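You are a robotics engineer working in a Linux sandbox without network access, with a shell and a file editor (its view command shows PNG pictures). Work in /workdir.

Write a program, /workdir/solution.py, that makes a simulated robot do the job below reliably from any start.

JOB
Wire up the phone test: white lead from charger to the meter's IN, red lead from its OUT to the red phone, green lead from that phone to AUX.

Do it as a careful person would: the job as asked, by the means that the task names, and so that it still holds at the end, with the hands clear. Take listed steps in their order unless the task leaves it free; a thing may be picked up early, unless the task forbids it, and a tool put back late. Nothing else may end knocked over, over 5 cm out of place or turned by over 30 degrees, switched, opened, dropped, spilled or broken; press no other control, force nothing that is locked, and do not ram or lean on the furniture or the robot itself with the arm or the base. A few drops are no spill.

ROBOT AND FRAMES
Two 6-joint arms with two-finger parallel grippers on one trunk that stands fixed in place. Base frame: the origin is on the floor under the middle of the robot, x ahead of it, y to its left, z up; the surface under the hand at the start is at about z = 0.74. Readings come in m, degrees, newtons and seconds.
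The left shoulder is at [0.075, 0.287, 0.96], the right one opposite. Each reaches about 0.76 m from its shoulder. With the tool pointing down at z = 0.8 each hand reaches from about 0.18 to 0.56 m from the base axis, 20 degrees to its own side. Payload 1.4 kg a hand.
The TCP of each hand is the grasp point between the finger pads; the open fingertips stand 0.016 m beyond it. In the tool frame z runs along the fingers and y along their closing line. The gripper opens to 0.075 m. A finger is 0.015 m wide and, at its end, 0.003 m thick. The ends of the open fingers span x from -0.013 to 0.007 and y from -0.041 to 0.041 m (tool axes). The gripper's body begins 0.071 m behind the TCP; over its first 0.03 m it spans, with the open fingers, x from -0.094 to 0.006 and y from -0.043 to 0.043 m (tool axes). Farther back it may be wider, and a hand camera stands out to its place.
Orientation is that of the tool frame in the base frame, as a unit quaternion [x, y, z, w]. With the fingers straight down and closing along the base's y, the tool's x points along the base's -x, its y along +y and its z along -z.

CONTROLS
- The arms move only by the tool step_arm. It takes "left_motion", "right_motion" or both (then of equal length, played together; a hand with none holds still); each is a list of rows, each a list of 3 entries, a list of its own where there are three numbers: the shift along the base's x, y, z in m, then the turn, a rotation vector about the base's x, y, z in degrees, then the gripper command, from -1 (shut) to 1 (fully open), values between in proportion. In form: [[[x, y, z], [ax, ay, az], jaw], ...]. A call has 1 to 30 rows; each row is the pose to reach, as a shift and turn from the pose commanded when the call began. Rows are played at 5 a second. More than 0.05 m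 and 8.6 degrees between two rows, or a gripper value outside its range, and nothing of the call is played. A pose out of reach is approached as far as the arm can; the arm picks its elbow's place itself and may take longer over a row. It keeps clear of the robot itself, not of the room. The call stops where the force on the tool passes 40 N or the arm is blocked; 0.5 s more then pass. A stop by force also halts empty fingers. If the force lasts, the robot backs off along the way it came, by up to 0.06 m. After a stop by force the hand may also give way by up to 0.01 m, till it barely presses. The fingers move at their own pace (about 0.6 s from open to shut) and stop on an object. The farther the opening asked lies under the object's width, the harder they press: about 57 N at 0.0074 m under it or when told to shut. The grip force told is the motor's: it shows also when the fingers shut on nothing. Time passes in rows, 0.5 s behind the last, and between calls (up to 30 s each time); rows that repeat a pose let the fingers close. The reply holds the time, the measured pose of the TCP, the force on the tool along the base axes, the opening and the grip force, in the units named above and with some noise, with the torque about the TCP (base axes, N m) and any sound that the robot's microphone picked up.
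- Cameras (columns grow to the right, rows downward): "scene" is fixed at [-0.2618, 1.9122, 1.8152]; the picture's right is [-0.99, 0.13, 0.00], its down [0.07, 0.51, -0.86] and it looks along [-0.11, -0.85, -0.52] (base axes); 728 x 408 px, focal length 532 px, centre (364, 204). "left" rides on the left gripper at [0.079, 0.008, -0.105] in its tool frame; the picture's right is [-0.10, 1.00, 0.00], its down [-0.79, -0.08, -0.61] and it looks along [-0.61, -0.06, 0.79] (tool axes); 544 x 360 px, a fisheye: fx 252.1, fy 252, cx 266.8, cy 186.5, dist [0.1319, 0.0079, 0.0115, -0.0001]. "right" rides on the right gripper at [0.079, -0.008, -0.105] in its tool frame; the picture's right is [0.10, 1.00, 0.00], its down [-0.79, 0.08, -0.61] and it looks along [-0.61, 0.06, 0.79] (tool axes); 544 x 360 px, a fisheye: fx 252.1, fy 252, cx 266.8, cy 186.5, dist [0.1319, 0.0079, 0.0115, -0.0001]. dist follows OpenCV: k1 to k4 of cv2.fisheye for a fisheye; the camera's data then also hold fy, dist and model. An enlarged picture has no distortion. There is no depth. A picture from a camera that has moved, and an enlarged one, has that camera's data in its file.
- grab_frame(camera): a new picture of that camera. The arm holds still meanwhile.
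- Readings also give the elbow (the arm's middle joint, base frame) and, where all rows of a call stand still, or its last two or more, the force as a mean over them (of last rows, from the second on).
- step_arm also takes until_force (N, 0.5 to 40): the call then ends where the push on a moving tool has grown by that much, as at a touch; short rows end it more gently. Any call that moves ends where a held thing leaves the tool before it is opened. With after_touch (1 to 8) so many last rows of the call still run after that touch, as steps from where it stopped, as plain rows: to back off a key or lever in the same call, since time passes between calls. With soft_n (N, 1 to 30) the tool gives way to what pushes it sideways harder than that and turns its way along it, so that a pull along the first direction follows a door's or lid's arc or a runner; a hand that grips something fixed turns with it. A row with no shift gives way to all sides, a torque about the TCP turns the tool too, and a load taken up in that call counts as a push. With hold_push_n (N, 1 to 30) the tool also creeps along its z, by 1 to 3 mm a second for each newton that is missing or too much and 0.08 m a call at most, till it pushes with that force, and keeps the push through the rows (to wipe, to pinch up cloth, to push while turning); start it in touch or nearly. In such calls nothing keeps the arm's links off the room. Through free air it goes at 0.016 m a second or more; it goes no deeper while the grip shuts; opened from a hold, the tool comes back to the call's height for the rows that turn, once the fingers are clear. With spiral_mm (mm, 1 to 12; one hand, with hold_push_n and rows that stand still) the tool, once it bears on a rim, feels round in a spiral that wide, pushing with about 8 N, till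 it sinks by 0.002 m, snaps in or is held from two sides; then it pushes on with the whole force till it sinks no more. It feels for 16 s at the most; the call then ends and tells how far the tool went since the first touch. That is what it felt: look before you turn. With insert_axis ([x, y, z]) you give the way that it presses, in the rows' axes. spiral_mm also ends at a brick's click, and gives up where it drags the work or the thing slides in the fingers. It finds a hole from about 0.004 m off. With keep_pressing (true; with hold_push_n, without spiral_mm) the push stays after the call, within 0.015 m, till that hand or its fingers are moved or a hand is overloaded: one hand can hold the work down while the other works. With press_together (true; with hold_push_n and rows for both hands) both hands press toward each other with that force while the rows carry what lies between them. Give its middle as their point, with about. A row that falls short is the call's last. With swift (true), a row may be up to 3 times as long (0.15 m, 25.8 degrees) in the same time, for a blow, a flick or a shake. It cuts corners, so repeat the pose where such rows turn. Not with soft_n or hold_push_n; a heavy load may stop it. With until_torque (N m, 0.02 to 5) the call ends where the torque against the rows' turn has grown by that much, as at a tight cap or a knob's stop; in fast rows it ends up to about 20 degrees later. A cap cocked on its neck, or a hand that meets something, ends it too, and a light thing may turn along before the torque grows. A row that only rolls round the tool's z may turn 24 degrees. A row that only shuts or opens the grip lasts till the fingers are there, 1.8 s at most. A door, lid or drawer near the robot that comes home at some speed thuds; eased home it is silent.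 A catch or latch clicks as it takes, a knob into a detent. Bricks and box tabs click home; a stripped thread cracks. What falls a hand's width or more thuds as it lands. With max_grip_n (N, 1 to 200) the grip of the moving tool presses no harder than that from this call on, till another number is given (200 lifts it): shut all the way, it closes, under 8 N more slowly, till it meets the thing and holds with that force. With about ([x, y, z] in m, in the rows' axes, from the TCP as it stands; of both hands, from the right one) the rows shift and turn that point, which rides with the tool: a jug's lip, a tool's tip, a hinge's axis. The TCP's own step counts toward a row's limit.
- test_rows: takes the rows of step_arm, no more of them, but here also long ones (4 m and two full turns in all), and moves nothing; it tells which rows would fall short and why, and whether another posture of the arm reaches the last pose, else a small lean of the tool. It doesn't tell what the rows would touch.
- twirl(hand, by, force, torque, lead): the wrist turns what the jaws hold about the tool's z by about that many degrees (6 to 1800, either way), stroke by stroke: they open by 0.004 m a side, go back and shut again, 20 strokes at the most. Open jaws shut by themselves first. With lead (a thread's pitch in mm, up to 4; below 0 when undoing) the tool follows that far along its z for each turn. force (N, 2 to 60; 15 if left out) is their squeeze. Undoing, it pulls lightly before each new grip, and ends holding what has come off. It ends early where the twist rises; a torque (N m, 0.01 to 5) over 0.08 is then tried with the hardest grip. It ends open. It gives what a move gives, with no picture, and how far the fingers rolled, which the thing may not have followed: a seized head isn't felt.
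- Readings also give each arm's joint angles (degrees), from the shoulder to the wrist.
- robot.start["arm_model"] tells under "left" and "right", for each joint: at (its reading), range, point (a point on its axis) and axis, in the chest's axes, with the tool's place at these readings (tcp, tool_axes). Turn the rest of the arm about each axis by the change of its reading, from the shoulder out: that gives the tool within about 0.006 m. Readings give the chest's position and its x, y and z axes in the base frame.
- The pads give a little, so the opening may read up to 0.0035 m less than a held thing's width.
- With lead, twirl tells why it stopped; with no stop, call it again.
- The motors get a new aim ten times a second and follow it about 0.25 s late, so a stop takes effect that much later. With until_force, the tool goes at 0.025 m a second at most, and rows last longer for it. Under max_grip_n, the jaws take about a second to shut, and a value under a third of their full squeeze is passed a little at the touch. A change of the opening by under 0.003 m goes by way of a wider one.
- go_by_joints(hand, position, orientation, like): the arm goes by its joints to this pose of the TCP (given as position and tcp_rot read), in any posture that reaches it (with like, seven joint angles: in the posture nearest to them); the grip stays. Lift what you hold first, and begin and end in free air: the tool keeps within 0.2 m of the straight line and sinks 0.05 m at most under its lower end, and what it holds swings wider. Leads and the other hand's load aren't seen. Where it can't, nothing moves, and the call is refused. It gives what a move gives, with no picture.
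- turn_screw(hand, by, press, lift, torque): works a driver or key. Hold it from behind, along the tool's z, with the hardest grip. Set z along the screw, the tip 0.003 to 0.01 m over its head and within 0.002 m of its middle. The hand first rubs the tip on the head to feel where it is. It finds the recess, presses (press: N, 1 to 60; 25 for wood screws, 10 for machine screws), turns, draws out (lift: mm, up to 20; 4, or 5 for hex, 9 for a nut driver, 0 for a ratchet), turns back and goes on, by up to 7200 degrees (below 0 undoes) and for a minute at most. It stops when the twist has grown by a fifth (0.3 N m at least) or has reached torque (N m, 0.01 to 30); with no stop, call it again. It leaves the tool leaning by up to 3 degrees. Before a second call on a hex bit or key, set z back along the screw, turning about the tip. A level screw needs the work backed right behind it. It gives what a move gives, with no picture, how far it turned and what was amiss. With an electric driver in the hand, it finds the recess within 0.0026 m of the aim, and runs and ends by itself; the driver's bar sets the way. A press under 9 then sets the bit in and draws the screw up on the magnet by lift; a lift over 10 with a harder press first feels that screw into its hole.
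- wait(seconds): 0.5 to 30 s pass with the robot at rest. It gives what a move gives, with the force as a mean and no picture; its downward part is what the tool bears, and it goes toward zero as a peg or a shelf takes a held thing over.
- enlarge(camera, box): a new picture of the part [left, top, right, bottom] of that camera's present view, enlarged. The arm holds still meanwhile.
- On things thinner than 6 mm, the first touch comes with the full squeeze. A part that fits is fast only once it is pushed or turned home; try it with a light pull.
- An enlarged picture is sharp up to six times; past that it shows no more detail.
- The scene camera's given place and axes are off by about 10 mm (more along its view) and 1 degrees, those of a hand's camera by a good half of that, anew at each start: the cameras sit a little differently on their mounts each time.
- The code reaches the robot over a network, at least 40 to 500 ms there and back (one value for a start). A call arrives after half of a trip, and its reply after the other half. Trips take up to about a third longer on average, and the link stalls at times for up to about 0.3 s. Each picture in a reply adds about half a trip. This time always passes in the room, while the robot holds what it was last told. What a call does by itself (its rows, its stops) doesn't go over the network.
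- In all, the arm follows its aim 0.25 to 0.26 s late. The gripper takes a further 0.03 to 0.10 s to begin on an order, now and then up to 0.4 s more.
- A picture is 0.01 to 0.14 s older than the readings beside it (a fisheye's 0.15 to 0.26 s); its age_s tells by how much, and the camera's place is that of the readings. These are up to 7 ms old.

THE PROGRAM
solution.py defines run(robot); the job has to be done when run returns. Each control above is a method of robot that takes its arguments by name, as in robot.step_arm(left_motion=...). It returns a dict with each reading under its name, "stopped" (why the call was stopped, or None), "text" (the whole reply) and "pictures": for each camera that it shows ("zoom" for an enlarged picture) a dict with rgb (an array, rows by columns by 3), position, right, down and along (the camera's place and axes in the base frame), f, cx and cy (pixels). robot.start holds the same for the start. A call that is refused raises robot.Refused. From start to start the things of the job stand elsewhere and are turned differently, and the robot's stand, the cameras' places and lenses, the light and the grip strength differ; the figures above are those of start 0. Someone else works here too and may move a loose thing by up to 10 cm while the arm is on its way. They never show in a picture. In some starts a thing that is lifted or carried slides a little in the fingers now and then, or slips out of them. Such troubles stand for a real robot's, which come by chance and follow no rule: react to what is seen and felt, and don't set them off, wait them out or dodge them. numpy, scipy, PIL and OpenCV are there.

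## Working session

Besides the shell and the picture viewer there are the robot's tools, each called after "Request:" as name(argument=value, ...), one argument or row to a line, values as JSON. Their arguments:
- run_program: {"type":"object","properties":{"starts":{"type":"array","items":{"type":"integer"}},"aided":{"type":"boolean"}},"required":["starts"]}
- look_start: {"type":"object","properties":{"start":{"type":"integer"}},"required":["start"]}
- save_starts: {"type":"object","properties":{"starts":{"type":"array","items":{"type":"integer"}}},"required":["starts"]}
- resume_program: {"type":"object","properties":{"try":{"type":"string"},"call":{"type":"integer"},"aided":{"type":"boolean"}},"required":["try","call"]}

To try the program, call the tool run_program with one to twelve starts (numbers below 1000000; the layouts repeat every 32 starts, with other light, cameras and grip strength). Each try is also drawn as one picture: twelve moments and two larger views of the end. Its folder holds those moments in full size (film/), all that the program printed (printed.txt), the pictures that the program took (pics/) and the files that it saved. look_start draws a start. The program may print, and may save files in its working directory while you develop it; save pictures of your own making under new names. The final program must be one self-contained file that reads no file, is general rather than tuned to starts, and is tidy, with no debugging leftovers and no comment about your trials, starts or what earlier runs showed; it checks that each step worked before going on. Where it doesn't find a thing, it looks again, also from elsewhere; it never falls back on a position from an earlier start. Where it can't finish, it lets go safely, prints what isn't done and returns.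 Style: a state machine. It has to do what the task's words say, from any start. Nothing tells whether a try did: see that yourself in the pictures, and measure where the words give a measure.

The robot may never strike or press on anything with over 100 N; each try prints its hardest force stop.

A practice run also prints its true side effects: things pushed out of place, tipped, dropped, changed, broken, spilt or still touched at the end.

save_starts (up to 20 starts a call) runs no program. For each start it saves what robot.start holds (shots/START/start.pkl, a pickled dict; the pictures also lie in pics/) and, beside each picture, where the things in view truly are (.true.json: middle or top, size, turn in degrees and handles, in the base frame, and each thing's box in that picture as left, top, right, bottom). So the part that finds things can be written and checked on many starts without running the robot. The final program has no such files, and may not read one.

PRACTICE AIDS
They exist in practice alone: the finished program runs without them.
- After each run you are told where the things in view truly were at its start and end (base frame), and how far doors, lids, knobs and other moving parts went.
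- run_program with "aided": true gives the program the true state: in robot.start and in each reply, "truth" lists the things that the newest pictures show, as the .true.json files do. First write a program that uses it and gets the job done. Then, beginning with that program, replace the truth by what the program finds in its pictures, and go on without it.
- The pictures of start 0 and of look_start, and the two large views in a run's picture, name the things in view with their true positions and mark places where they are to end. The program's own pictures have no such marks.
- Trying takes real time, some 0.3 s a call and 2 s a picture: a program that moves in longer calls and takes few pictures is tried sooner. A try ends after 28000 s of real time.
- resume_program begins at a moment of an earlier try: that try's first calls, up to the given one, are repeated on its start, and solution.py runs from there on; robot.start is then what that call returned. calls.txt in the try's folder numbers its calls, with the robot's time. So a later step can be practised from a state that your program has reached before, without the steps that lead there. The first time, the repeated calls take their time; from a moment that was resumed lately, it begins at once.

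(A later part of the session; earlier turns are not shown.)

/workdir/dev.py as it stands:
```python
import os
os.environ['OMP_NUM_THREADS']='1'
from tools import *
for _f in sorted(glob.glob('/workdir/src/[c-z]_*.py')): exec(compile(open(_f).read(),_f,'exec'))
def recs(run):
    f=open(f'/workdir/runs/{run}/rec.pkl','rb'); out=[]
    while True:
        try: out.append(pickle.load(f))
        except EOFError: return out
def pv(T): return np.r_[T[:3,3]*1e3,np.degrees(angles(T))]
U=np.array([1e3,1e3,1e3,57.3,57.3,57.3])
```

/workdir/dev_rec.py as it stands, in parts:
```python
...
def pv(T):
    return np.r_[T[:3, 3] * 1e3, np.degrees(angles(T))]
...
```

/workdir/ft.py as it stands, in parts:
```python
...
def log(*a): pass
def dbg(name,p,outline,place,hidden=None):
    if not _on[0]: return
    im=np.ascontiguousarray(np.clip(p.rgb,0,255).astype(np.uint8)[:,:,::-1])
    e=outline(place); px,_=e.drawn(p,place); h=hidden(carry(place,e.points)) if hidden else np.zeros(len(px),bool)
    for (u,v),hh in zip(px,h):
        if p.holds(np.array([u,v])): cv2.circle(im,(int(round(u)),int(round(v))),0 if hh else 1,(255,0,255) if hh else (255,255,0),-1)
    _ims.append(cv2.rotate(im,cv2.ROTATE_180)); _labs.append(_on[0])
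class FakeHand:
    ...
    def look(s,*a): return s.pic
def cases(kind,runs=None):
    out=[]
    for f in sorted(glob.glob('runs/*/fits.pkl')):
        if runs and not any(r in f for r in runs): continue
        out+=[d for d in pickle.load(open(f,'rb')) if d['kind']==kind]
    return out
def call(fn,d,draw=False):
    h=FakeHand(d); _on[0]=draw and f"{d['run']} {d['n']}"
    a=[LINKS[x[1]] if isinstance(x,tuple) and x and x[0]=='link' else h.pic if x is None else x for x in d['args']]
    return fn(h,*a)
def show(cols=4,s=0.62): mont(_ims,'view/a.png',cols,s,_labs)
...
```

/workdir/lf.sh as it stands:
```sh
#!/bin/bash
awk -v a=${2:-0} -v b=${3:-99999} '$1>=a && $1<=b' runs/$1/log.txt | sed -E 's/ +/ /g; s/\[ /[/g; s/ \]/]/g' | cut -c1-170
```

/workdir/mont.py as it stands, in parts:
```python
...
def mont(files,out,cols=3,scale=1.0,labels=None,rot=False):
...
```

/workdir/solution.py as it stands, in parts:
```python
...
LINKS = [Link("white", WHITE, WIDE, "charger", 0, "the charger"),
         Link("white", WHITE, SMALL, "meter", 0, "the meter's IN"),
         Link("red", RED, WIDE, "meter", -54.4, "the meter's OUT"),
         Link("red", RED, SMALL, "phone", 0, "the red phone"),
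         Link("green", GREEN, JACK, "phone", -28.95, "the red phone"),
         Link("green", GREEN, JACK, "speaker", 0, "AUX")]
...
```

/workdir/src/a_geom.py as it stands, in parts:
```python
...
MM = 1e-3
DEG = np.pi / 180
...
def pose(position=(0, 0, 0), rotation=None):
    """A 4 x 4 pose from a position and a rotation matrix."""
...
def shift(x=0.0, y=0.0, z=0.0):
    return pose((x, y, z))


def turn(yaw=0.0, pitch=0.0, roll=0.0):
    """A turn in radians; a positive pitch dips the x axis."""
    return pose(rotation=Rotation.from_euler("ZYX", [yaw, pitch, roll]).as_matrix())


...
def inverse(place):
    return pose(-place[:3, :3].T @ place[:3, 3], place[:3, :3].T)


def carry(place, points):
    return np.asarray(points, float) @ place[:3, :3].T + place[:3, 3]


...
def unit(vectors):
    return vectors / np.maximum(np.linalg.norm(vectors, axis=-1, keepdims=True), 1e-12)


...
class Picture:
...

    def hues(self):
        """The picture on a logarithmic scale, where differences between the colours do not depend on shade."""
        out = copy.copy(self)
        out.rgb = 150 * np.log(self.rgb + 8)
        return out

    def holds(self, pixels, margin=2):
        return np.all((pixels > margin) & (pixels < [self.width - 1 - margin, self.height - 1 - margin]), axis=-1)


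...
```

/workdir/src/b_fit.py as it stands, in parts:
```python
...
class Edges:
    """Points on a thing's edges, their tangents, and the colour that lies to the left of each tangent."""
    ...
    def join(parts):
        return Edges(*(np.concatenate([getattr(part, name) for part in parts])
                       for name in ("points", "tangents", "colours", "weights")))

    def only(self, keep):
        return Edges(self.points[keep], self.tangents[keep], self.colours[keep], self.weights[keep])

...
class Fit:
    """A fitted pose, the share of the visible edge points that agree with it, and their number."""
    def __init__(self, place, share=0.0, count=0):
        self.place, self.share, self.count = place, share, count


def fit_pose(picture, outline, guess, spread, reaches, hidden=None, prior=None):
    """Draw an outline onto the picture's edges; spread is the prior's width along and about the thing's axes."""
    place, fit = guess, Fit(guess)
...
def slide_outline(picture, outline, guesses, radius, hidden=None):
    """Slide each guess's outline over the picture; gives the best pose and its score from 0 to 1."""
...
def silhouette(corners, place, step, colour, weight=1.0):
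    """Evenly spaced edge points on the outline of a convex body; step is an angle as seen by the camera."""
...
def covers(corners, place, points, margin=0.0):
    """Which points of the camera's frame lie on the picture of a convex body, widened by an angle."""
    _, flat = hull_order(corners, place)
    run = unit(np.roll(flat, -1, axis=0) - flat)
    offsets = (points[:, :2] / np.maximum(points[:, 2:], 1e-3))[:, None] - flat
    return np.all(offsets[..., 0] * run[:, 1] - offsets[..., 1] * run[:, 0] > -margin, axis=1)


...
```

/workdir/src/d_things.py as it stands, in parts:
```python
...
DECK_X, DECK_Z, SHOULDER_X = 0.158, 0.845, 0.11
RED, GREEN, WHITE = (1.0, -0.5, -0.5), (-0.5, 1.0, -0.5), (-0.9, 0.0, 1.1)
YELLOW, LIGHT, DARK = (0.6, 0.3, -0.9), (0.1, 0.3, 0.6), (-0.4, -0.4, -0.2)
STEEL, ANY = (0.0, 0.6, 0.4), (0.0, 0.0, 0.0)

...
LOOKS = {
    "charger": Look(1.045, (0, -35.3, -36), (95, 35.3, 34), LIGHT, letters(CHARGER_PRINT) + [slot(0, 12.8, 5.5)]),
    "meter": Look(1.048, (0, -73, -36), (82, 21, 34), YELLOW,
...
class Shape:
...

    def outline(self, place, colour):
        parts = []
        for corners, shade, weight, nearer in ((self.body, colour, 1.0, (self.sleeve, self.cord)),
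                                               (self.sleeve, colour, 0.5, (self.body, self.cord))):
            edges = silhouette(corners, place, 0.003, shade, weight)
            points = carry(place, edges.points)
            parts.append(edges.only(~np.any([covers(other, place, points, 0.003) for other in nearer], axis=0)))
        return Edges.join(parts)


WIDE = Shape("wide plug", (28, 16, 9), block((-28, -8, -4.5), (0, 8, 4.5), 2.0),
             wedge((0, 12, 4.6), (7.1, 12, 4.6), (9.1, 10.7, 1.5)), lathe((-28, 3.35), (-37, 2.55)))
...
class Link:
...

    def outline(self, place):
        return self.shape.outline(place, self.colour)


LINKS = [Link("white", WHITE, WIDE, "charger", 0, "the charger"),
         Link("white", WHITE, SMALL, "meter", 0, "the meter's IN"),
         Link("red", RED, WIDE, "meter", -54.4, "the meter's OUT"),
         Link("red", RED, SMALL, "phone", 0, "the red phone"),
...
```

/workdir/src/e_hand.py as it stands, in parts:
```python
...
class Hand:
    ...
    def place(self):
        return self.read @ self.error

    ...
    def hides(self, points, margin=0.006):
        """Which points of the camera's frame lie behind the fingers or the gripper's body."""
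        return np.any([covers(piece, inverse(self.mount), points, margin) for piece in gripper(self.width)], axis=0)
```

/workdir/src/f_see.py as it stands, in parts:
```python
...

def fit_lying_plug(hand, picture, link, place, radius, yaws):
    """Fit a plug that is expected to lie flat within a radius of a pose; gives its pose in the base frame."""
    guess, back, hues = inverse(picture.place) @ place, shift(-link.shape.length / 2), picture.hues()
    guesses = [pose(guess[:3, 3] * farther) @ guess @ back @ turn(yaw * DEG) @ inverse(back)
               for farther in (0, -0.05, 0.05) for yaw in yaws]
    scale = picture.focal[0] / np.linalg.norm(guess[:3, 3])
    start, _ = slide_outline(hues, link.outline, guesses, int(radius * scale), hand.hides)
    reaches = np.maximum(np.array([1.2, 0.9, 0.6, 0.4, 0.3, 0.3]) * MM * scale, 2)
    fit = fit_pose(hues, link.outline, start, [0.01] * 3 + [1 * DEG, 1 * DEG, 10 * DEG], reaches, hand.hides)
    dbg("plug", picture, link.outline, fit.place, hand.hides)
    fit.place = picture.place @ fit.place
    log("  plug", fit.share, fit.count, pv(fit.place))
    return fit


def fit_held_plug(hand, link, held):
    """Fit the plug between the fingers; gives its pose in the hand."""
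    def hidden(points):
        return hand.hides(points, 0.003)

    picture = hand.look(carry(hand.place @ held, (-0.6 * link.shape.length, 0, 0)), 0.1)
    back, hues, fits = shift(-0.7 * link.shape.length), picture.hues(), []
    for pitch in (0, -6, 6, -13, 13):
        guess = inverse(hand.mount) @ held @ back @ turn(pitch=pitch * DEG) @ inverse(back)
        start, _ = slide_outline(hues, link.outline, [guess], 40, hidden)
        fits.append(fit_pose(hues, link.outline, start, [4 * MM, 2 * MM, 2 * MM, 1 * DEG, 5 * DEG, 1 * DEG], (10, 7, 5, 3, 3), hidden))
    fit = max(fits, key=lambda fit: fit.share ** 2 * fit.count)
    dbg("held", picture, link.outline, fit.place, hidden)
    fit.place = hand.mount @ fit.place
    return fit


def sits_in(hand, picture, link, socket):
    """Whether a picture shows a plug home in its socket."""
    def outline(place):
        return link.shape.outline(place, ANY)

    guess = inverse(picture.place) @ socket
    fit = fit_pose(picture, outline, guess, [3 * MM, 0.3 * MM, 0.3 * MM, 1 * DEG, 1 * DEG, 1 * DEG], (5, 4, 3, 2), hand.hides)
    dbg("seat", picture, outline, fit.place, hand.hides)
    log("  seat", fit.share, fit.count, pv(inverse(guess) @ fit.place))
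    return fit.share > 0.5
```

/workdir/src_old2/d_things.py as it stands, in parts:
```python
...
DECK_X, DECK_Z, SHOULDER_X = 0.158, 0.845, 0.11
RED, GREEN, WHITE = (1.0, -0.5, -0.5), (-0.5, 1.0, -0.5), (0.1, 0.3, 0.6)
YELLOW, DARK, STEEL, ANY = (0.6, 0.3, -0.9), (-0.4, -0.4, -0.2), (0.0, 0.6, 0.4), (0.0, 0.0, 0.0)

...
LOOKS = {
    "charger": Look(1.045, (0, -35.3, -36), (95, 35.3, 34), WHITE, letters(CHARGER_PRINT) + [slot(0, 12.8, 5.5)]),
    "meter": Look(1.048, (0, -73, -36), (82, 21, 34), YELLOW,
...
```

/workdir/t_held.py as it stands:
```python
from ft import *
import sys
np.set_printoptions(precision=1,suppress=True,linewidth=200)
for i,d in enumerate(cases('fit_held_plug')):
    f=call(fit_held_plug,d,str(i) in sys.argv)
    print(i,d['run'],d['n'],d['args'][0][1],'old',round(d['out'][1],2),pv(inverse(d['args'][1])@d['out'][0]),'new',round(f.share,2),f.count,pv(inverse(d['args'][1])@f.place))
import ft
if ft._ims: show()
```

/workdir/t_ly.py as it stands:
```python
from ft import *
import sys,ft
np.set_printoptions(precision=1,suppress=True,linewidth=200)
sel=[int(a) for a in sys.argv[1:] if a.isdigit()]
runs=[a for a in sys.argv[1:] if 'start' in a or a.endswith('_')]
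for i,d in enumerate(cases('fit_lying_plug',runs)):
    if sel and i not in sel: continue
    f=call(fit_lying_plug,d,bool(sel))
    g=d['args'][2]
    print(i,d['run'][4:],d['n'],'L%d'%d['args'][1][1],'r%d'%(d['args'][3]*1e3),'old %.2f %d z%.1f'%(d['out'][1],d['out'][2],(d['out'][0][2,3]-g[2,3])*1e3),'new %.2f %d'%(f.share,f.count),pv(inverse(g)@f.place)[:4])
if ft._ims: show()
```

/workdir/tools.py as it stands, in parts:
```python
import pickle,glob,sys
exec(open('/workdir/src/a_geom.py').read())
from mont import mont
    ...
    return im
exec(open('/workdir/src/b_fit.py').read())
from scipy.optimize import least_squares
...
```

```bash
cd /workdir && python - <<'EOF'
p='src/a_geom.py'; s=open(p).read()
a=s.index('    def hues(self):'); b=s.index('    def holds')
s=s[:a]+'''    def blueness(self):
        """The picture in greys that tell white from the bench's brown, whether lit or in shade."""
        out = copy.copy(self)
        out.rgb = np.dstack([np.log(self.rgb + 8) @ np.float32([-135, 0, 165])] * 3)
        return out

'''+s[b:]
open(p,'w').write(s)
p='src/d_things.py'; s=open(p).read()
s=s.replace("(-0.5, 1.0, -0.5), (-0.9, 0.0, 1.1)","(-0.5, 1.0, -0.5), (0.1, 0.3, 0.6)")
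s=s.replace("YELLOW, LIGHT, DARK = (0.6, 0.3, -0.9), (0.1, 0.3, 0.6), (-0.4, -0.4, -0.2)\nSTEEL, ANY = (0.0, 0.6, 0.4), (0.0, 0.0, 0.0)","YELLOW, DARK, STEEL, ANY = (0.6, 0.3, -0.9), (-0.4, -0.4, -0.2), (0.0, 0.6, 0.4), (0.0, 0.0, 0.0)")
s=s.replace("(95, 35.3, 34), LIGHT,","(95, 35.3, 34), WHITE,")
s=s.replace('''        return self.shape.outline(place, self.colour)
''','''        return self.shape.outline(place, self.colour)

    def renderings(self, picture):
        """The forms of a picture in which the plug's edges may show best."""
        return [picture, picture.blueness()] if self.colour == WHITE else [picture]
''')
open(p,'w').write(s)
p='src/b_fit.py'; s=open(p).read()
s=s.replace('''        self.place, self.share, self.count = place, share, count
''','''        self.place, self.share, self.count = place, share, count

    def merit(self):
        return self.share ** 3 * self.count
''')
open(p,'w').write(s)
p='src/f_see.py'; s=open(p).read()
a=s.index('def fit_lying_plug'); b=s.index('def sits_in')
s=s[:a]+'''def fit_lying_plug(hand, picture, link, place, radius, yaws):
    """Fit a plug that is expected to lie flat within a radius of a pose; gives its pose in the base frame."""
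    guess, back, fits = inverse(picture.place) @ place, shift(-link.shape.length / 2), []
    guesses = [pose(guess[:3, 3] * farther) @ guess @ back @ turn(yaw * DEG) @ inverse(back)
               for farther in (0, -0.05, 0.05) for yaw in yaws]
    scale = picture.focal[0] / np.linalg.norm(guess[:3, 3])
    reaches = np.maximum(np.array([1.2, 0.9, 0.6, 0.4, 0.3, 0.3]) * MM * scale, 2)
    for rendering in link.renderings(picture):
        start, _ = slide_outline(rendering, link.outline, guesses, int(radius * scale), hand.hides)
        fits.append(fit_pose(rendering, link.outline, start, [0.01] * 3 + [1 * DEG, 1 * DEG, 10 * DEG], reaches, hand.hides))
    fit = max(fits, key=Fit.merit)
    dbg("plug", picture, link.outline, fit.place, hand.hides)
    fit.place = picture.place @ fit.place
    log("  plug", fit.share, fit.count, pv(fit.place))
    return fit


def fit_held_plug(hand, link, held):
    """Fit the plug between the fingers; gives its pose in the hand."""
    def hidden(points):
        return hand.hides(points, 0.003)

    picture = hand.look(carry(hand.place @ held, (-0.6 * link.shape.length, 0, 0)), 0.1)
    back, widths, fits = shift(-0.7 * link.shape.length), [4 * MM, 2 * MM, 2 * MM, 1 * DEG, 5 * DEG, 1 * DEG], []
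    for rendering in link.renderings(picture):
        for pitch in (0, -6, 6, -13, 13):
            guess = inverse(hand.mount) @ held @ back @ turn(pitch=pitch * DEG) @ inverse(back)
            start, _ = slide_outline(rendering, link.outline, [guess], 40, hidden)
            fits.append(fit_pose(rendering, link.outline, start, widths, (10, 7, 5, 3, 3), hidden))
    fit = max(fits, key=Fit.merit)
    dbg("held", picture, link.outline, fit.place, hidden)
    fit.place = hand.mount @ fit.place
    return fit


'''+s[b:]
open(p,'w').write(s)
EOF
python t_held.py 0 8 10 11 12 13 14 17 | sed -E 's/ +/ /g; s/old.*new//' | head -18
```

```text
0 017_start16 39 0  0.98 64 [ 0.1 -0.3 -1.8 -0.6 1.3 -0.5]
1 017_start16 41 0  0.88 61 [ 0. 0. -0.6 0.2 -1.3 -0.1]
2 017_start16 43 0  0.88 62 [ 0.1 0. -0.7 0.3 -1.3 -0.1]
3 017_start16 65 0  0.99 63 [ 1.1 0.3 -1.3 0.8 0.2 0.8]
4 017_start16 158 1  1.0 49 [ 1.1 -0.2 0. -0.5 -0.7 -0.1]
5 017_start16 183 1  0.99 48 [ 0.2 -0. -0.4 -0.1 -0.4 0.2]
6 017_start16 301 2  0.98 62 [ 1.1 -0.3 -1.2 -0.4 0.5 -0.1]
7 017_start16 491 3  0.99 44 [-0.4 -0.1 -0.7 -0. 0.3 -0.3]
8 017_start2 39 0  0.83 49 [-1.2 -0.1 -0.2 0. -0.9 0.1]
9 017_start2 41 0  0.92 55 [-1.4 -0.1 -0.1 0.1 -0.8 0.2]
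10 017_start2 43 0  0.87 52 [ 0. -0.2 -0.5 0.2 -1.1 0.4]
11 017_start2 66 0  0.6 35 [-1.2 -0. -0.5 0.2 0.7 -0.8]
12 017_start2 68 0  0.95 56 [-0.4 -0.1 -0.7 -0. 0.2 0.2]
13 017_start3 100 0  0.94 64 [-0.1 -0. -0.8 0.1 1. -0.6]
14 017_start6 39 0  0.91 71 [ 0.7 0. -0.8 0.2 -1.2 -1.6]
15 017_start6 41 0  0.9 68 [ 0.7 -0. -0.8 0.2 -1.2 -1.6]
16 017_start6 43 0  0.89 65 [ 0.5 0.1 -0.8 0.4 -1. -1.4]
17 017_start6 183 1  0.98 49 [ 0.5 0.1 0.2 0.2 -0.5 0.4]
```

View /workdir/view/a.png

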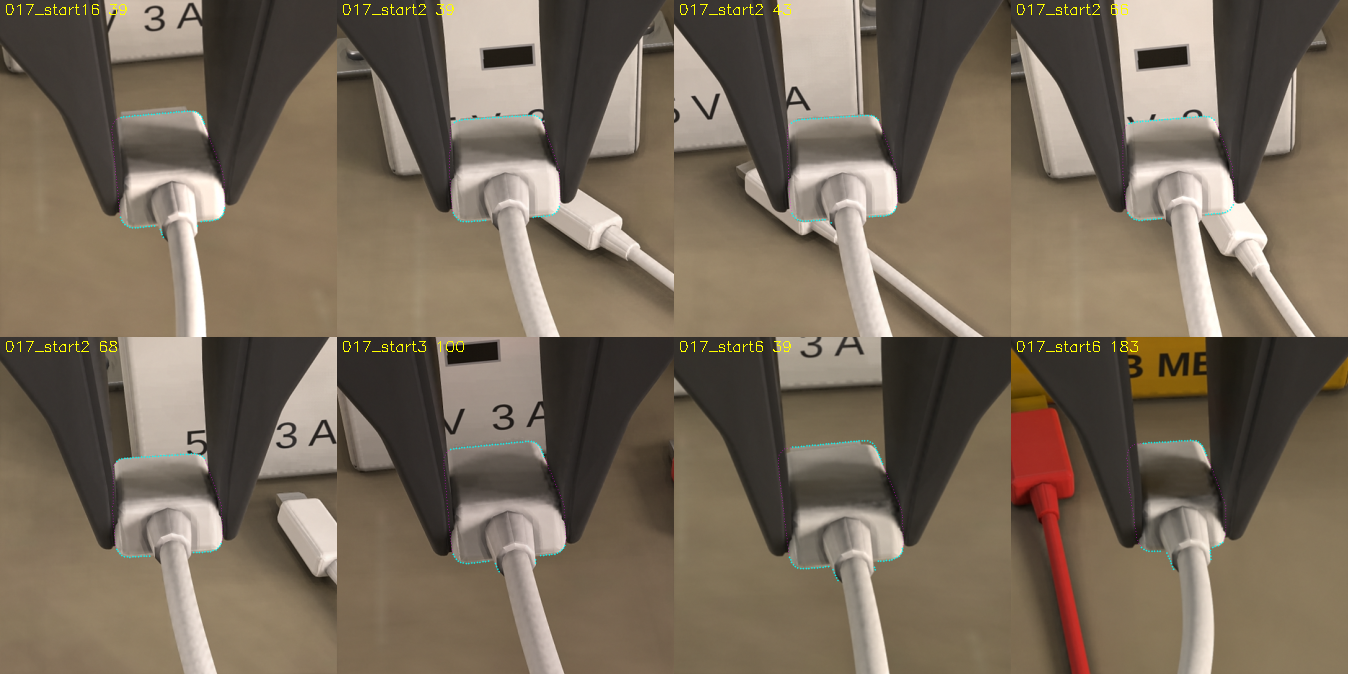

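```bash
cd /workdir && python - <<'EOF'
p='src/d_things.py'; s=open(p).read()
a=s.index('    def outline(self, place, colour):'); b=s.index('WIDE = Shape')
s=s[:a]+'''    def outline(self, place, colour, with_metal=False):
        solids, parts = [self.body, self.sleeve] + [self.metal] * with_metal, []
        for solid in solids:
            edges = silhouette(solid, place, 0.003, colour, 0.5 if solid is self.sleeve else 1.0)
            points = carry(place, edges.points)
            covered = [covers(other, place, points, 0.003) for other in solids + [self.cord] if other is not solid]
            parts.append(edges.only(~np.any(covered, axis=0)))
        return Edges.join(parts)


'''+s[b:]
a=s.index('    def outline(self, place):\n        return self.shape'); b=s.index('LINKS = ')
s=s[:a]+'''    def renderings(self, picture):
        """The forms of a picture in which the plug may show best, each with the plug's outline in it."""
        yield picture, lambda place: self.shape.outline(place, self.colour)
        if self.colour == WHITE:
            yield picture.blueness(), lambda place: self.shape.outline(place, self.colour, with_metal=True)


'''+s[b:]
open(p,'w').write(s)
p='src/f_see.py'; s=open(p).read()
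s=s.replace("for rendering in link.renderings(picture):","for rendering, outline in link.renderings(picture):").replace("rendering, link.outline,","rendering, outline,").replace("picture, link.outline, fit.place","picture, outline, fit.place")
open(p,'w').write(s)
EOF
python t_held.py | sed -E 's/ +/ /g; s/old.*new//' | awk '$4<2' & python t_ly.py 0 3 6 8 9 53 64 87 91 94 102 193 194 195| sed -E 's/ +/ /g'; wait
cat > t_seat.py <<'EOF'
from ft import *
import sys,ft
np.set_printoptions(precision=1,suppress=True,linewidth=200)
dev.log=lambda *a: print(*a)
for i,d in enumerate(cases('sits_in',sys.argv[1:])):
    print(i,d['run'],d['n'],d['args'][1][1],end=' '); print(call(sits_in,d,True))
show(3,0.8)
EOF
python t_seat.py
```

```text
0 start16 24 L0 r6 old 0.96 83 z8.8 new 0.96 83 [-8.3 -2.4 8.8 -1. ]
3 start16 50 L0 r6 old 0.90 75 z10.4 new 1.00 86 [-12.4 0.3 12.2 3.5]
6 start16 142 L1 r6 old 0.99 106 z15.6 new 0.99 114 [-10. -7. 18.1 -1.1]
8 start16 146 L1 r6 old 0.99 119 z-1.6 new 0.99 119 [-0.2 0.8 -1.6 0. ]
9 start16 165 L1 r6 old 1.00 74 z13.2 new 1.00 74 [-11.1 -0.6 13.2 1.4]
53 start2 24 L0 r6 old 1.00 87 z-9.6 new 1.00 87 [ 5.7 -3.1 -9.6 -3.6]
64 start2 188 L1 r6 old 0.87 60 z-7.6 new 0.87 60 [ 3.5 -4.6 -7.6 -2.2]
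87 start3 24 L0 r6 old 0.92 70 z-5.3 new 0.92 70 [ 0.9 0.8 -5.3 3.4]
91 start3 47 L0 r20 old 0.71 99 z-4.9 new 0.94 154 [-0.9 8.4 3.5 0.2]
94 start3 55 L0 r20 old 0.72 104 z0.6 new 0.72 110 [8.7 9.5 1. 0.6]
102 start3 180 L1 r6 old 0.70 48 z-15.8 new 0.70 48 [ 10.8 4.8 -15.8 5.9]
193 start6 166 L1 r6 old 0.93 95 z17.5 new 0.93 95 [-12.5 -3.2 17.5 2.7]
194 start6 168 L1 r20 old 0.98 144 z2.8 new 0.98 144 [-4.6 -6.2 2.8 -0.8]
195 start6 170 L1 r6 old 0.99 130 z-0.7 new 0.99 130 [-0.6 -1.5 -0.7 -0.2]
0 017_start16 39 0  0.98 65 [-0.2 -0.3 -1.6 -0.6 1.3 -0.5]
1 017_start16 41 0  0.98 65 [-0.2 -0.3 -1.6 -0.5 1.3 -0.4]
2 017_start16 43 0  0.98 65 [-0.1 -0.3 -1.7 -0.4 1.2 -0.5]
3 017_start16 65 0  1.0 65 [ 1. 0.3 -1.2 0.8 0.1 0.9]
4 017_start16 158 1  1.0 32 [ 0.9 -0.1 0.1 -0.4 -0.7 0. ]
5 017_start16 183 1  0.97 47 [ 0.6 -0.1 -0.6 -0. -0.5 0.1]
8 017_start2 39 0  0.83 49 [-1.2 -0.1 -0.2 0. -0.9 0.1]
9 017_start2 41 0  0.92 55 [-1.4 -0.1 -0.1 0.1 -0.8 0.2]
10 017_start2 43 0  0.87 52 [ 0. -0.2 -0.5 0.2 -1.1 0.4]
11 017_start2 66 0  0.87 27 [-0.9 0.1 -0.5 0.4 0.4 -0.9]
12 017_start2 68 0  0.95 56 [-0.4 -0.1 -0.7 -0. 0.2 0.2]
13 017_start3 100 0  0.94 64 [-0.1 -0. -0.8 0.1 1. -0.6]
14 017_start6 39 0  0.99 70 [ 0.3 -0.2 -1.5 -0.3 0.8 -1.9]
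15 017_start6 41 0  0.99 70 [ 0.3 -0.2 -1.5 -0.3 0.8 -1.9]
16 017_start6 43 0  0.99 68 [ 0.5 -0.2 -1.5 -0.3 0.8 -1.8]
17 017_start6 183 1  0.98 49 [ 0.5 0.1 0.2 0.2 -0.5 0.4]
0 017_start6 861 5   seat 0.4716981132075472 26 [ 1.6  0.   0.   0.2 -0.  -0. ]
False
1 017_start6 863 3   seat 0.4634146341463415 30 [ 1.8  0.3  0.1 -0.6  0.2  0. ]
False
2 017_start6 863 4   seat 0.15384615384615385 9 [-0.2  0.  -0.  -0.1 -0.   0. ]
False
3 017_start6 866 1   seat 0.29577464788732394 23 [-0.5 -0.  -0.   0.2  0.  -0. ]
False
4 017_start6 866 2   seat 0.9386503067484663 78 [-0.1  0.2  0.  -0.   0.7 -0. ]
True
5 017_start6 868 0   seat 0.8895348837209303 78 [-0.3 -0.2  0.1  0.1  0.1  0.3]
True
```

View /workdir/view/a.png

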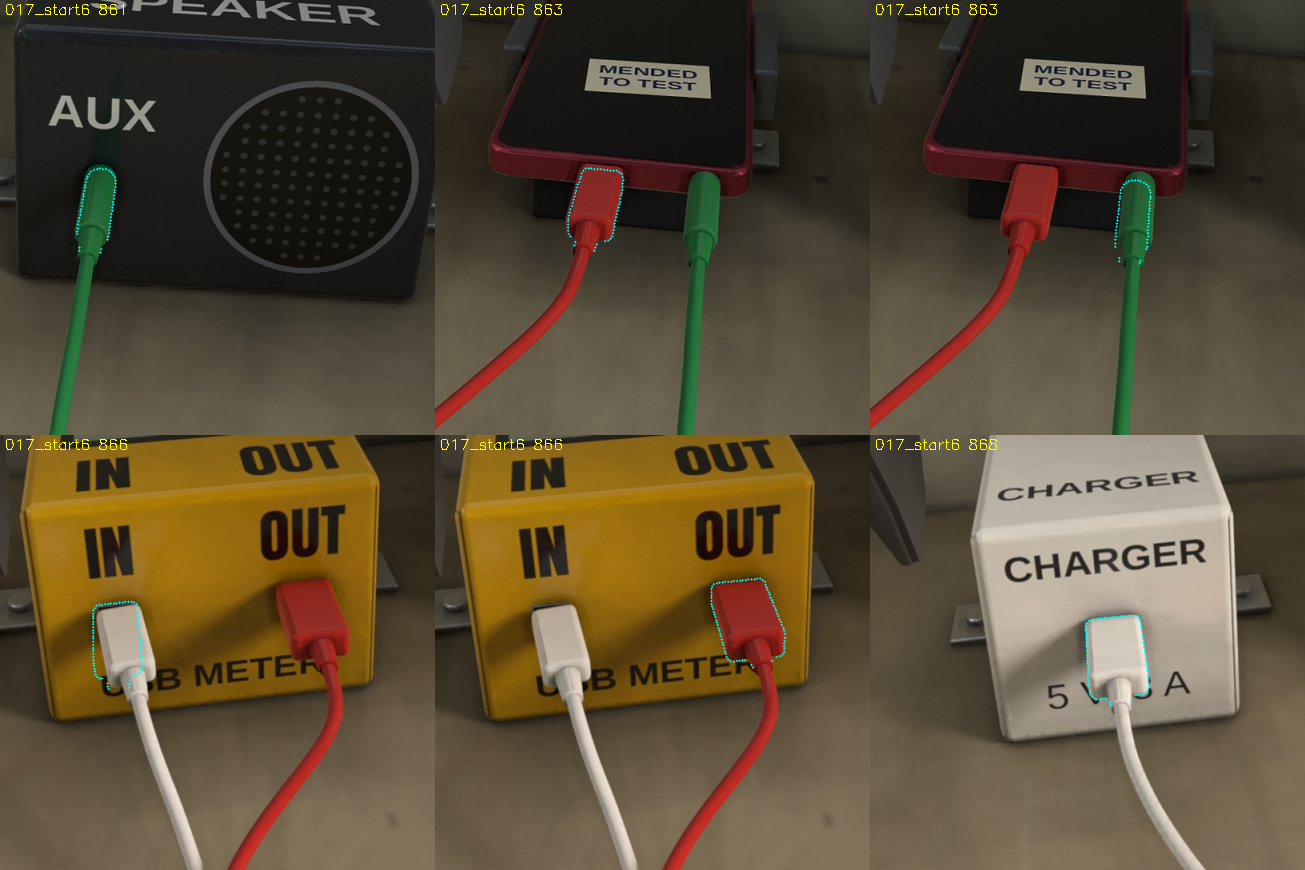

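```bash
cd /workdir && python - <<'EOF'
p='src/d_things.py'; s=open(p).read()
s=s.replace("def renderings(self, picture):","def renderings(self, picture, with_metal=False):").replace("self.colour, with_metal=True)","self.colour, with_metal)")
open(p,'w').write(s)
p='src/f_see.py'; s=open(p).read()
a=s.index('def fit_held_plug')
s=s[:a]+s[a:].replace("link.renderings(picture):","link.renderings(picture, with_metal=True):",1)
a=s.index('def sits_in')
s=s[:a]+'''def sits_in(hand, picture, link, socket):
    """How far a plug's rear end shows from where it is when the plug is home; None if the socket shows no plug."""
    guess, widths = inverse(picture.place) @ socket, [2 * MM, 2 * MM, 2 * MM, 1 * DEG, 2 * DEG, 5 * DEG]
    fits = [fit_pose(picture, lambda place: link.shape.outline(place, ANY), guess, widths, (5, 4, 3, 2), hand.hides)]
    for rendering, outline in link.renderings(picture):
        start, _ = slide_outline(rendering, outline, [guess @ turn(yaw * DEG) for yaw in (0, -6, 6)], 25, hand.hides)
        fits.append(fit_pose(rendering, outline, start, widths, (5, 4, 3, 2), hand.hides))
    fit = max(fits, key=Fit.merit)
    dbg("seat", picture, outline, fit.place, hand.hides)
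    seen, home = (carry(place, (-link.shape.length, 0, 0)) for place in (fit.place, guess))
    log("  seat", [round(f.share, 2) for f in fits], fit.count, pv(inverse(guess) @ fit.place), np.linalg.norm(np.cross(unit(seen), home)) * 1e3)
    return np.linalg.norm(np.cross(unit(seen), home)) if fit.share > 0.6 else None
'''
open(p,'w').write(s)
EOF
python t_seat.py | grep seat; python t_ly.py 91 94 102 | sed -E 's/ +/ /g'
```

```text
0 017_start6 861 5   seat [0.44, 0.58] 33 [ 1.1  0.4  1.9 -0.1 -0.3  0. ] 2.0390055739309765
1 017_start6 863 3   seat [0.46, 0.57] 36 [ 0.9  0.2  2.2 -2.1 -0.5 -0.1] 2.3768797330750684
2 017_start6 863 4   seat [0.39, 0.6] 32 [ 1.2 -0.8  2.3 -0.3 -0.6 -0.1] 2.429177964345304
3 017_start6 866 1   seat [0.3, 0.78, 0.42] 57 [-2.2 -0.6 -0.4  7.1  0.5  0.3] 3.959080854726734
4 017_start6 866 2   seat [0.95, 0.91] 78 [-1.1  0.4  0.6 -0.3  1.9 -0.2] 0.6036230558063287
5 017_start6 868 0   seat [0.89, 0.88, 0.86] 78 [-1.4 -0.2  0.8  0.   0.5  0.4] 0.20328697734858125
91 start3 47 L0 r20 old 0.71 99 z-4.9 new 1.00 158 [-0.9 8.4 3.4 0.2]
94 start3 55 L0 r20 old 0.72 104 z0.6 new 1.00 162 [-2.3 9.8 8.3 0.4]
102 start3 180 L1 r6 old 0.70 48 z-15.8 new 1.00 77 [-0.8 1.5 -1.7 4.1]
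```

```bash
cd /workdir && cat >> t_seat.py <<'EOF'
mont([im[170:400,60:400] if k in(0,3) else im[170:400,150:490] for k,im in enumerate(ft._ims[:4])],'view/a.png',2,2,ft._labs)
EOF
python t_seat.py >/dev/null; ./lf.sh 017_start6 858 870
```

```text
859 CHOOSE
859 INSPECT
861 device 0.88 561 [-7. 4. 5.6 -0. 0.4 0.7]
861 seat 0.47 26 [1.6 0. 0. 0.2 -0. -0.]
861 OUT the green lead's jack plug in AUX
863 device 0.75 411 [-7.1 10.3 7.3 -0.2 1.2 2.]
863 seat 0.46 30 [1.8 0.3 0.1 -0.6 0.2 0.]
863 OUT the red lead's small plug in the red phone
863 seat 0.15 9 [-0.2 0. -0. -0.1 -0. 0.]
863 OUT the green lead's jack plug in the red phone
866 device 0.9 575 [3.1 6.6 4.8 -0. -0.5 0.3]
866 seat 0.3 23 [-0.5 -0. -0. 0.2 0. -0.]
866 OUT the white lead's small plug in the meter's IN
866 seat 0.94 78 [-0.1 0.2 0. -0. 0.7 -0.]
868 device 0.93 450 [0.7 -7.4 -4.8 -0.1 1. -0.8]
868 seat 0.89 78 [-0.3 -0.2 0.1 0.1 0.1 0.3]
868 FINISH
```

View /workdir/view/a.png

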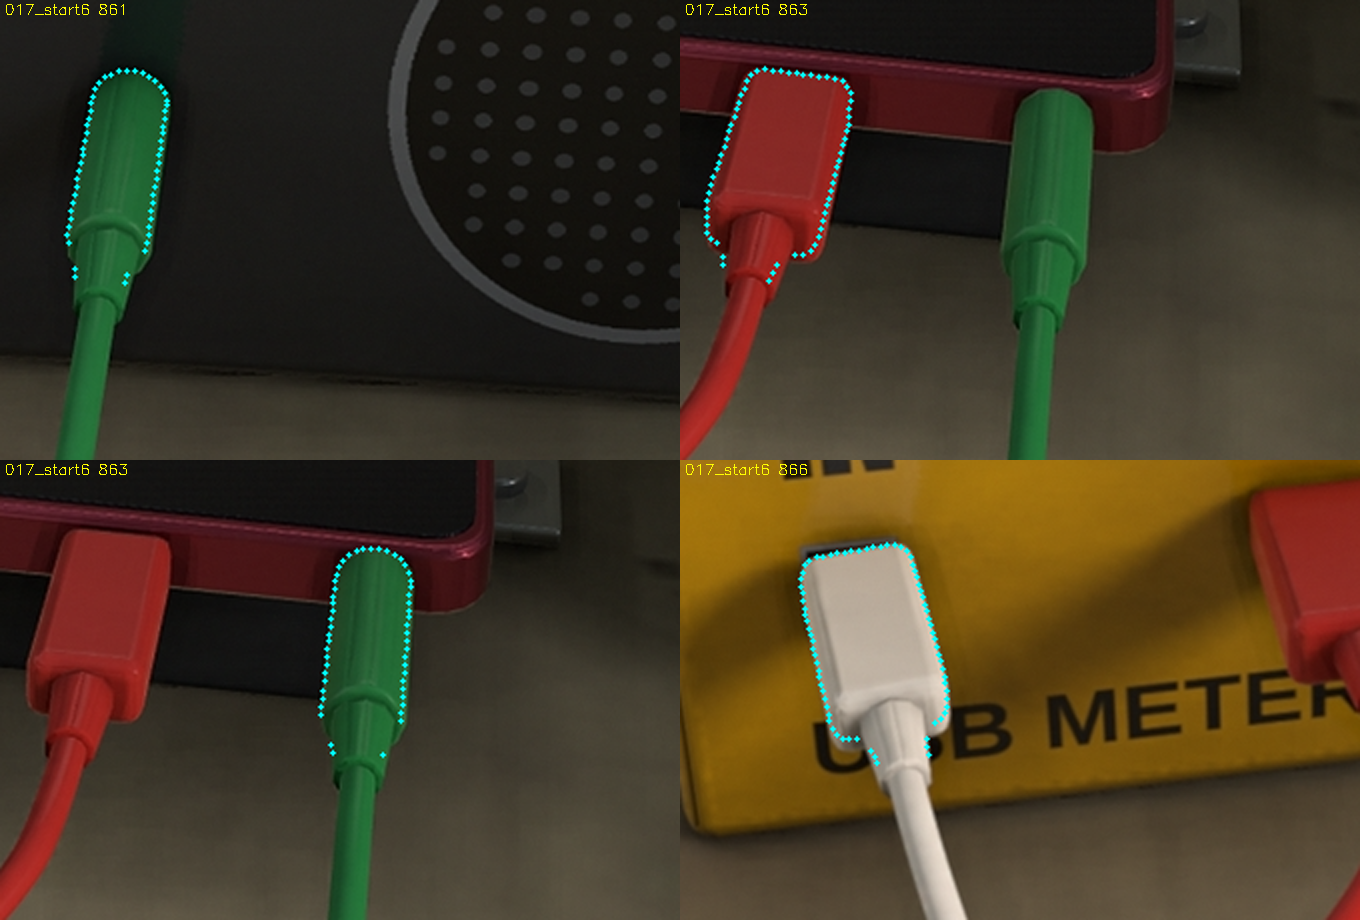

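```bash
cd /workdir && cat > t2.py <<'EOF'
from ft import *
import sys,ft
np.set_printoptions(precision=1,suppress=True,linewidth=200)
for i,d in enumerate(cases('sits_in')):
    h=FakeHand(d); link=LINKS[d['args'][1][1]]; guess=inverse(h.pic.place)@d['args'][2]
    for r,o in link.renderings(h.pic):
        start,_=slide_outline(r,o,[pose(guess[:3,3]*k)@guess@turn(y*DEG) for y in (0,-6,6) for k in (0,-.04,-.08)],25)
        f=fit_pose(r,o,start,[.02]*3+[1*DEG,1*DEG,5*DEG],(5,4,3,2,2))
        print(i,link.name,round(f.share,2),pv(inverse(guess)@f.place),'dist',np.linalg.norm(guess[:3,3]).round(3),'ratio',(np.linalg.norm(f.place[:3,3])/np.linalg.norm(guess[:3,3])).round(3))
EOF
python t2.py; grep -E 'TABLE|held' runs/017_start{6,16}/log.txt | sed -E 's/ +/ /g; s/runs.017_//; s/.log.txt//' | cut -c1-100 | grep TABLE
```

```text
0 the green lead's jack plug in AUX 1.0 [-14.   -1.   12.3   0.2   0.2   0. ] dist 0.316 ratio 0.942
1 the red lead's small plug in the red phone 1.0 [-10.9  -0.8  10.   -0.2  -0.2  -0.2] dist 0.32 ratio 0.955
2 the green lead's jack plug in the red phone 1.0 [-12.2  -0.9  11.1   0.   -0.2  -0.1] dist 0.319 ratio 0.95
3 the white lead's small plug in the meter's IN 0.93 [-8.2 -1.   3.7  6.4 -0.2 -0.2] dist 0.284 ratio 0.969
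3 the white lead's small plug in the meter's IN 0.97 [-14.   -1.2   7.7   6.4  -0.2  -0.1] dist 0.284 ratio 0.944
4 the red lead's wide plug in the meter's OUT 0.9 [-0.8  0.3  0.5 -0.2  1.  -0.1] dist 0.287 ratio 0.997
5 the white lead's wide plug in the charger 0.87 [-1.9 -0.2  1.2  0.   0.4  0.4] dist 0.279 ratio 0.992
5 the white lead's wide plug in the charger 0.86 [-2.6 -0.2  1.7  0.1  0.3  0.4] dist 0.279 ratio 0.989
start6:35 TABLE wide plug [-0.9 -0.7 1.6] [-4. 2.3 5.8]
start6:179 TABLE small plug [-0.1 0.9 -0.8] [-5.2 3.6 7.8]
start6:299 TABLE wide plug [0.5 0.2 3.4] [ 0.7 1.3 10.1]
start6:321 TABLE wide plug [1.1 0.2 1.1] [-3.3 -0.4 7.8]
start6:336 TABLE wide plug [ 0.7 -0.4 4.2] [0.3 2.9 7.2]
start6:356 TABLE wide plug [-0.4 -0.6 0.7] [-2.4 -1.8 7. ]
start6:464 TABLE small plug [ 0.3 0. -0.4] [-1.2 -0.2 6.5]
start6:489 TABLE small plug [-0.4 0.1 -0.6] [-1.6 -1.1 6.8]
start6:585 TABLE jack plug [-0.5 -0.2 -1.8] [-0.1 -0.7 6.3]
start6:605 TABLE jack plug [-0.7 0. -0.8] [-3.8 -1.7 5.6]
start6:758 TABLE jack plug [0.8 0.2 0.6] [-2.1 -1.1 8.8]
start16:35 TABLE wide plug [ 0.3 -0.5 0.8] [-5.4 0.7 8. ]
start16:61 TABLE wide plug [ 0. -0.1 0.6] [-5.6 0.5 11.1]
start16:154 TABLE small plug [ 0.2 -0.4 -0.1] [-4.1 2.6 6.1]
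start16:179 TABLE small plug [ 0.2 -0.1 -0.9] [-2.3 1.2 6.8]
start16:297 TABLE wide plug [-0.7 0. -0.1] [-0.4 0.8 6.7]
start16:465 TABLE small plug [-0.5 -0.8 -0.1] [1.8 3. 8.4]
start16:487 TABLE small plug [0.6 0. 0.1] [-0.2 1.7 5.9]
start16:697 TABLE jack plug [ 0.6 -0.7 0.5] [-2.9 -0.8 6. ]
start16:714 TABLE jack plug [-0.3 -1.6 0.4] [-4.7 -1.1 6.3]
start16:733 TABLE jack plug [ 0.3 -0.8 0. ] [-4.8 -2.2 6. ]
start16:752 TABLE jack plug [-0.3 -0.1 0.2] [-2.8 -1.1 5.8]
start16:789 TABLE jack plug [ 0.8 -0.4 -2.9] [ 1.7 -3.3 5.9]
start16:826 TABLE jack plug [ 0.4 -0.2 -1.9] [-2.2 -1.5 6.9]
```

```bash
cd /workdir && cat > t2.py <<'EOF'
from ft import *
np.set_printoptions(precision=1,suppress=True,linewidth=200)
for i,d in enumerate(cases('sits_in')):
    h=FakeHand(d); S=d['args'][2]
    print(i,pv(inverse(S)@h.place),pv(inverse(S)@h.camera)[:3],'told',pv(inverse(S)@h.pic.told)[:3],pv(S)[:4],h.pic.focal)
EOF
python t2.py; cat scales_set.py sc.py | head -60
```

```text
0 [-122.3  -22.5  112.7  177.6   27.7 -179.5] [-252.2  -20.7  178.3] told [-244.4  -34.5  160.7] [ 480.2 -305.2  780.     2.5] [1294.4 1294.4]
1 [-127.3  -26.7  112.4 -179.9   29.1 -178. ] [-258.9  -27.7  174.7] told [-244.9  -35.1  159.5] [ 473.4 -146.5  780.     2.4] [1310. 1310.]
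2 [-127.3    2.3  112.4 -179.9   29.1 -178. ] [-258.9    1.3  174.7] told [-244.9   -6.2  159.5] [ 474.6 -175.4  780.     2.4] [1310. 1310.]
3 [-125.1  -28.5  108.2  176.5   26.3 -179.3] [-233.8   -9.9  160. ] told [-225.7   -0.5  163.8] [467.2  42.3 780.    2.3] [1211.9 1211.9]
4 [-125.1   25.9  108.2  176.5   26.3 -179.3] [-233.8   44.5  160. ] told [-225.7   53.9  163.8] [469.4 -12.  780.    2.3] [1211.9 1211.9]
5 [-120.2  -12.5  109.   178.2   29.3  178.7] [-232.3   -0.4  155.3] told [-221.3    4.5  158.8] [461.5 185.9 780.    2.2] [1158. 1158.]
import pickle
pickle.dump(dict(met=0.98,cha=0.955,spk=0.945,pho=0.97),open('scales.pkl','wb'))
import sys,re,pickle,numpy as np
src=open('replay.py').read()
src=src.replace("G['dbg']=dbg","""last={}
def dbg(name,p,outline,place,hidden=None):
    last[name]=place
    if name=='dev' and R.n in want:
        T=G['inverse'](place)@last['held']; cam=G['inverse'](place)[:3,3]
        reach=9.1 if R.n<90 else 6.5 if R.n<155 else 14
        tip=G['carry'](T,(reach/1e3,0,0)); s=(tip[0]-cam[0])/-cam[0]
        print(R.n,'cam',(cam*1e3).round(1),'tip',(tip*1e3).round(1),'scale',s.round(4),'tip after',((tip-cam+cam*s)*1e3).round(1))
G['dbg']=dbg""")
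exec(src)
```

```bash
cd /workdir && python - <<'EOF'
p='src/f_see.py'; s=open(p).read()
s=s.replace("socket, [2 * MM, 2 * MM, 2 * MM, 1 * DEG, 2 * DEG, 5 * DEG]","socket, [0.01] * 3 + [1 * DEG, 2 * DEG, 5 * DEG]")
s=s.replace("""        start, _ = slide_outline(rendering, outline, [guess @ turn(yaw * DEG) for yaw in (0, -6, 6)], 25, hand.hides)
""","""        guesses = [pose(guess[:3, 3] * farther) @ guess @ turn(yaw * DEG) for farther in (0, -0.04) for yaw in (0, -6, 6)]
        start, _ = slide_outline(rendering, outline, guesses, 25, hand.hides)
""")
open(p,'w').write(s)
EOF
python t_seat.py | grep seat
```

```text
0 017_start6 861 5   seat [1.0, 1.0] 61 [-15.2  -1.1  13.1   0.3   0.6  -0. ] 1.047751258435557
1 017_start6 863 3   seat [0.65, 1.0] 69 [-10.9  -0.8  10.   -0.2  -0.1  -0.1] 1.5099418563689195
2 017_start6 863 4   seat [0.94, 1.0] 57 [-11.9  -0.9  10.9  -0.    0.3  -0.1] 1.9030521156656655
3 017_start6 866 1   seat [0.4, 1.0, 0.97] 80 [-8.4 -1.   3.9  6.5 -1.9 -0.2] 4.565012758316115
4 017_start6 866 2   seat [0.95, 0.91] 78 [-1.6  0.4  0.9 -0.4  2.1 -0.3] 0.6268066566464932
5 017_start6 868 0   seat [0.89, 0.87, 0.87] 78 [-2.  -0.2  1.2  0.   0.7  0.4] 0.19999360314709466
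```

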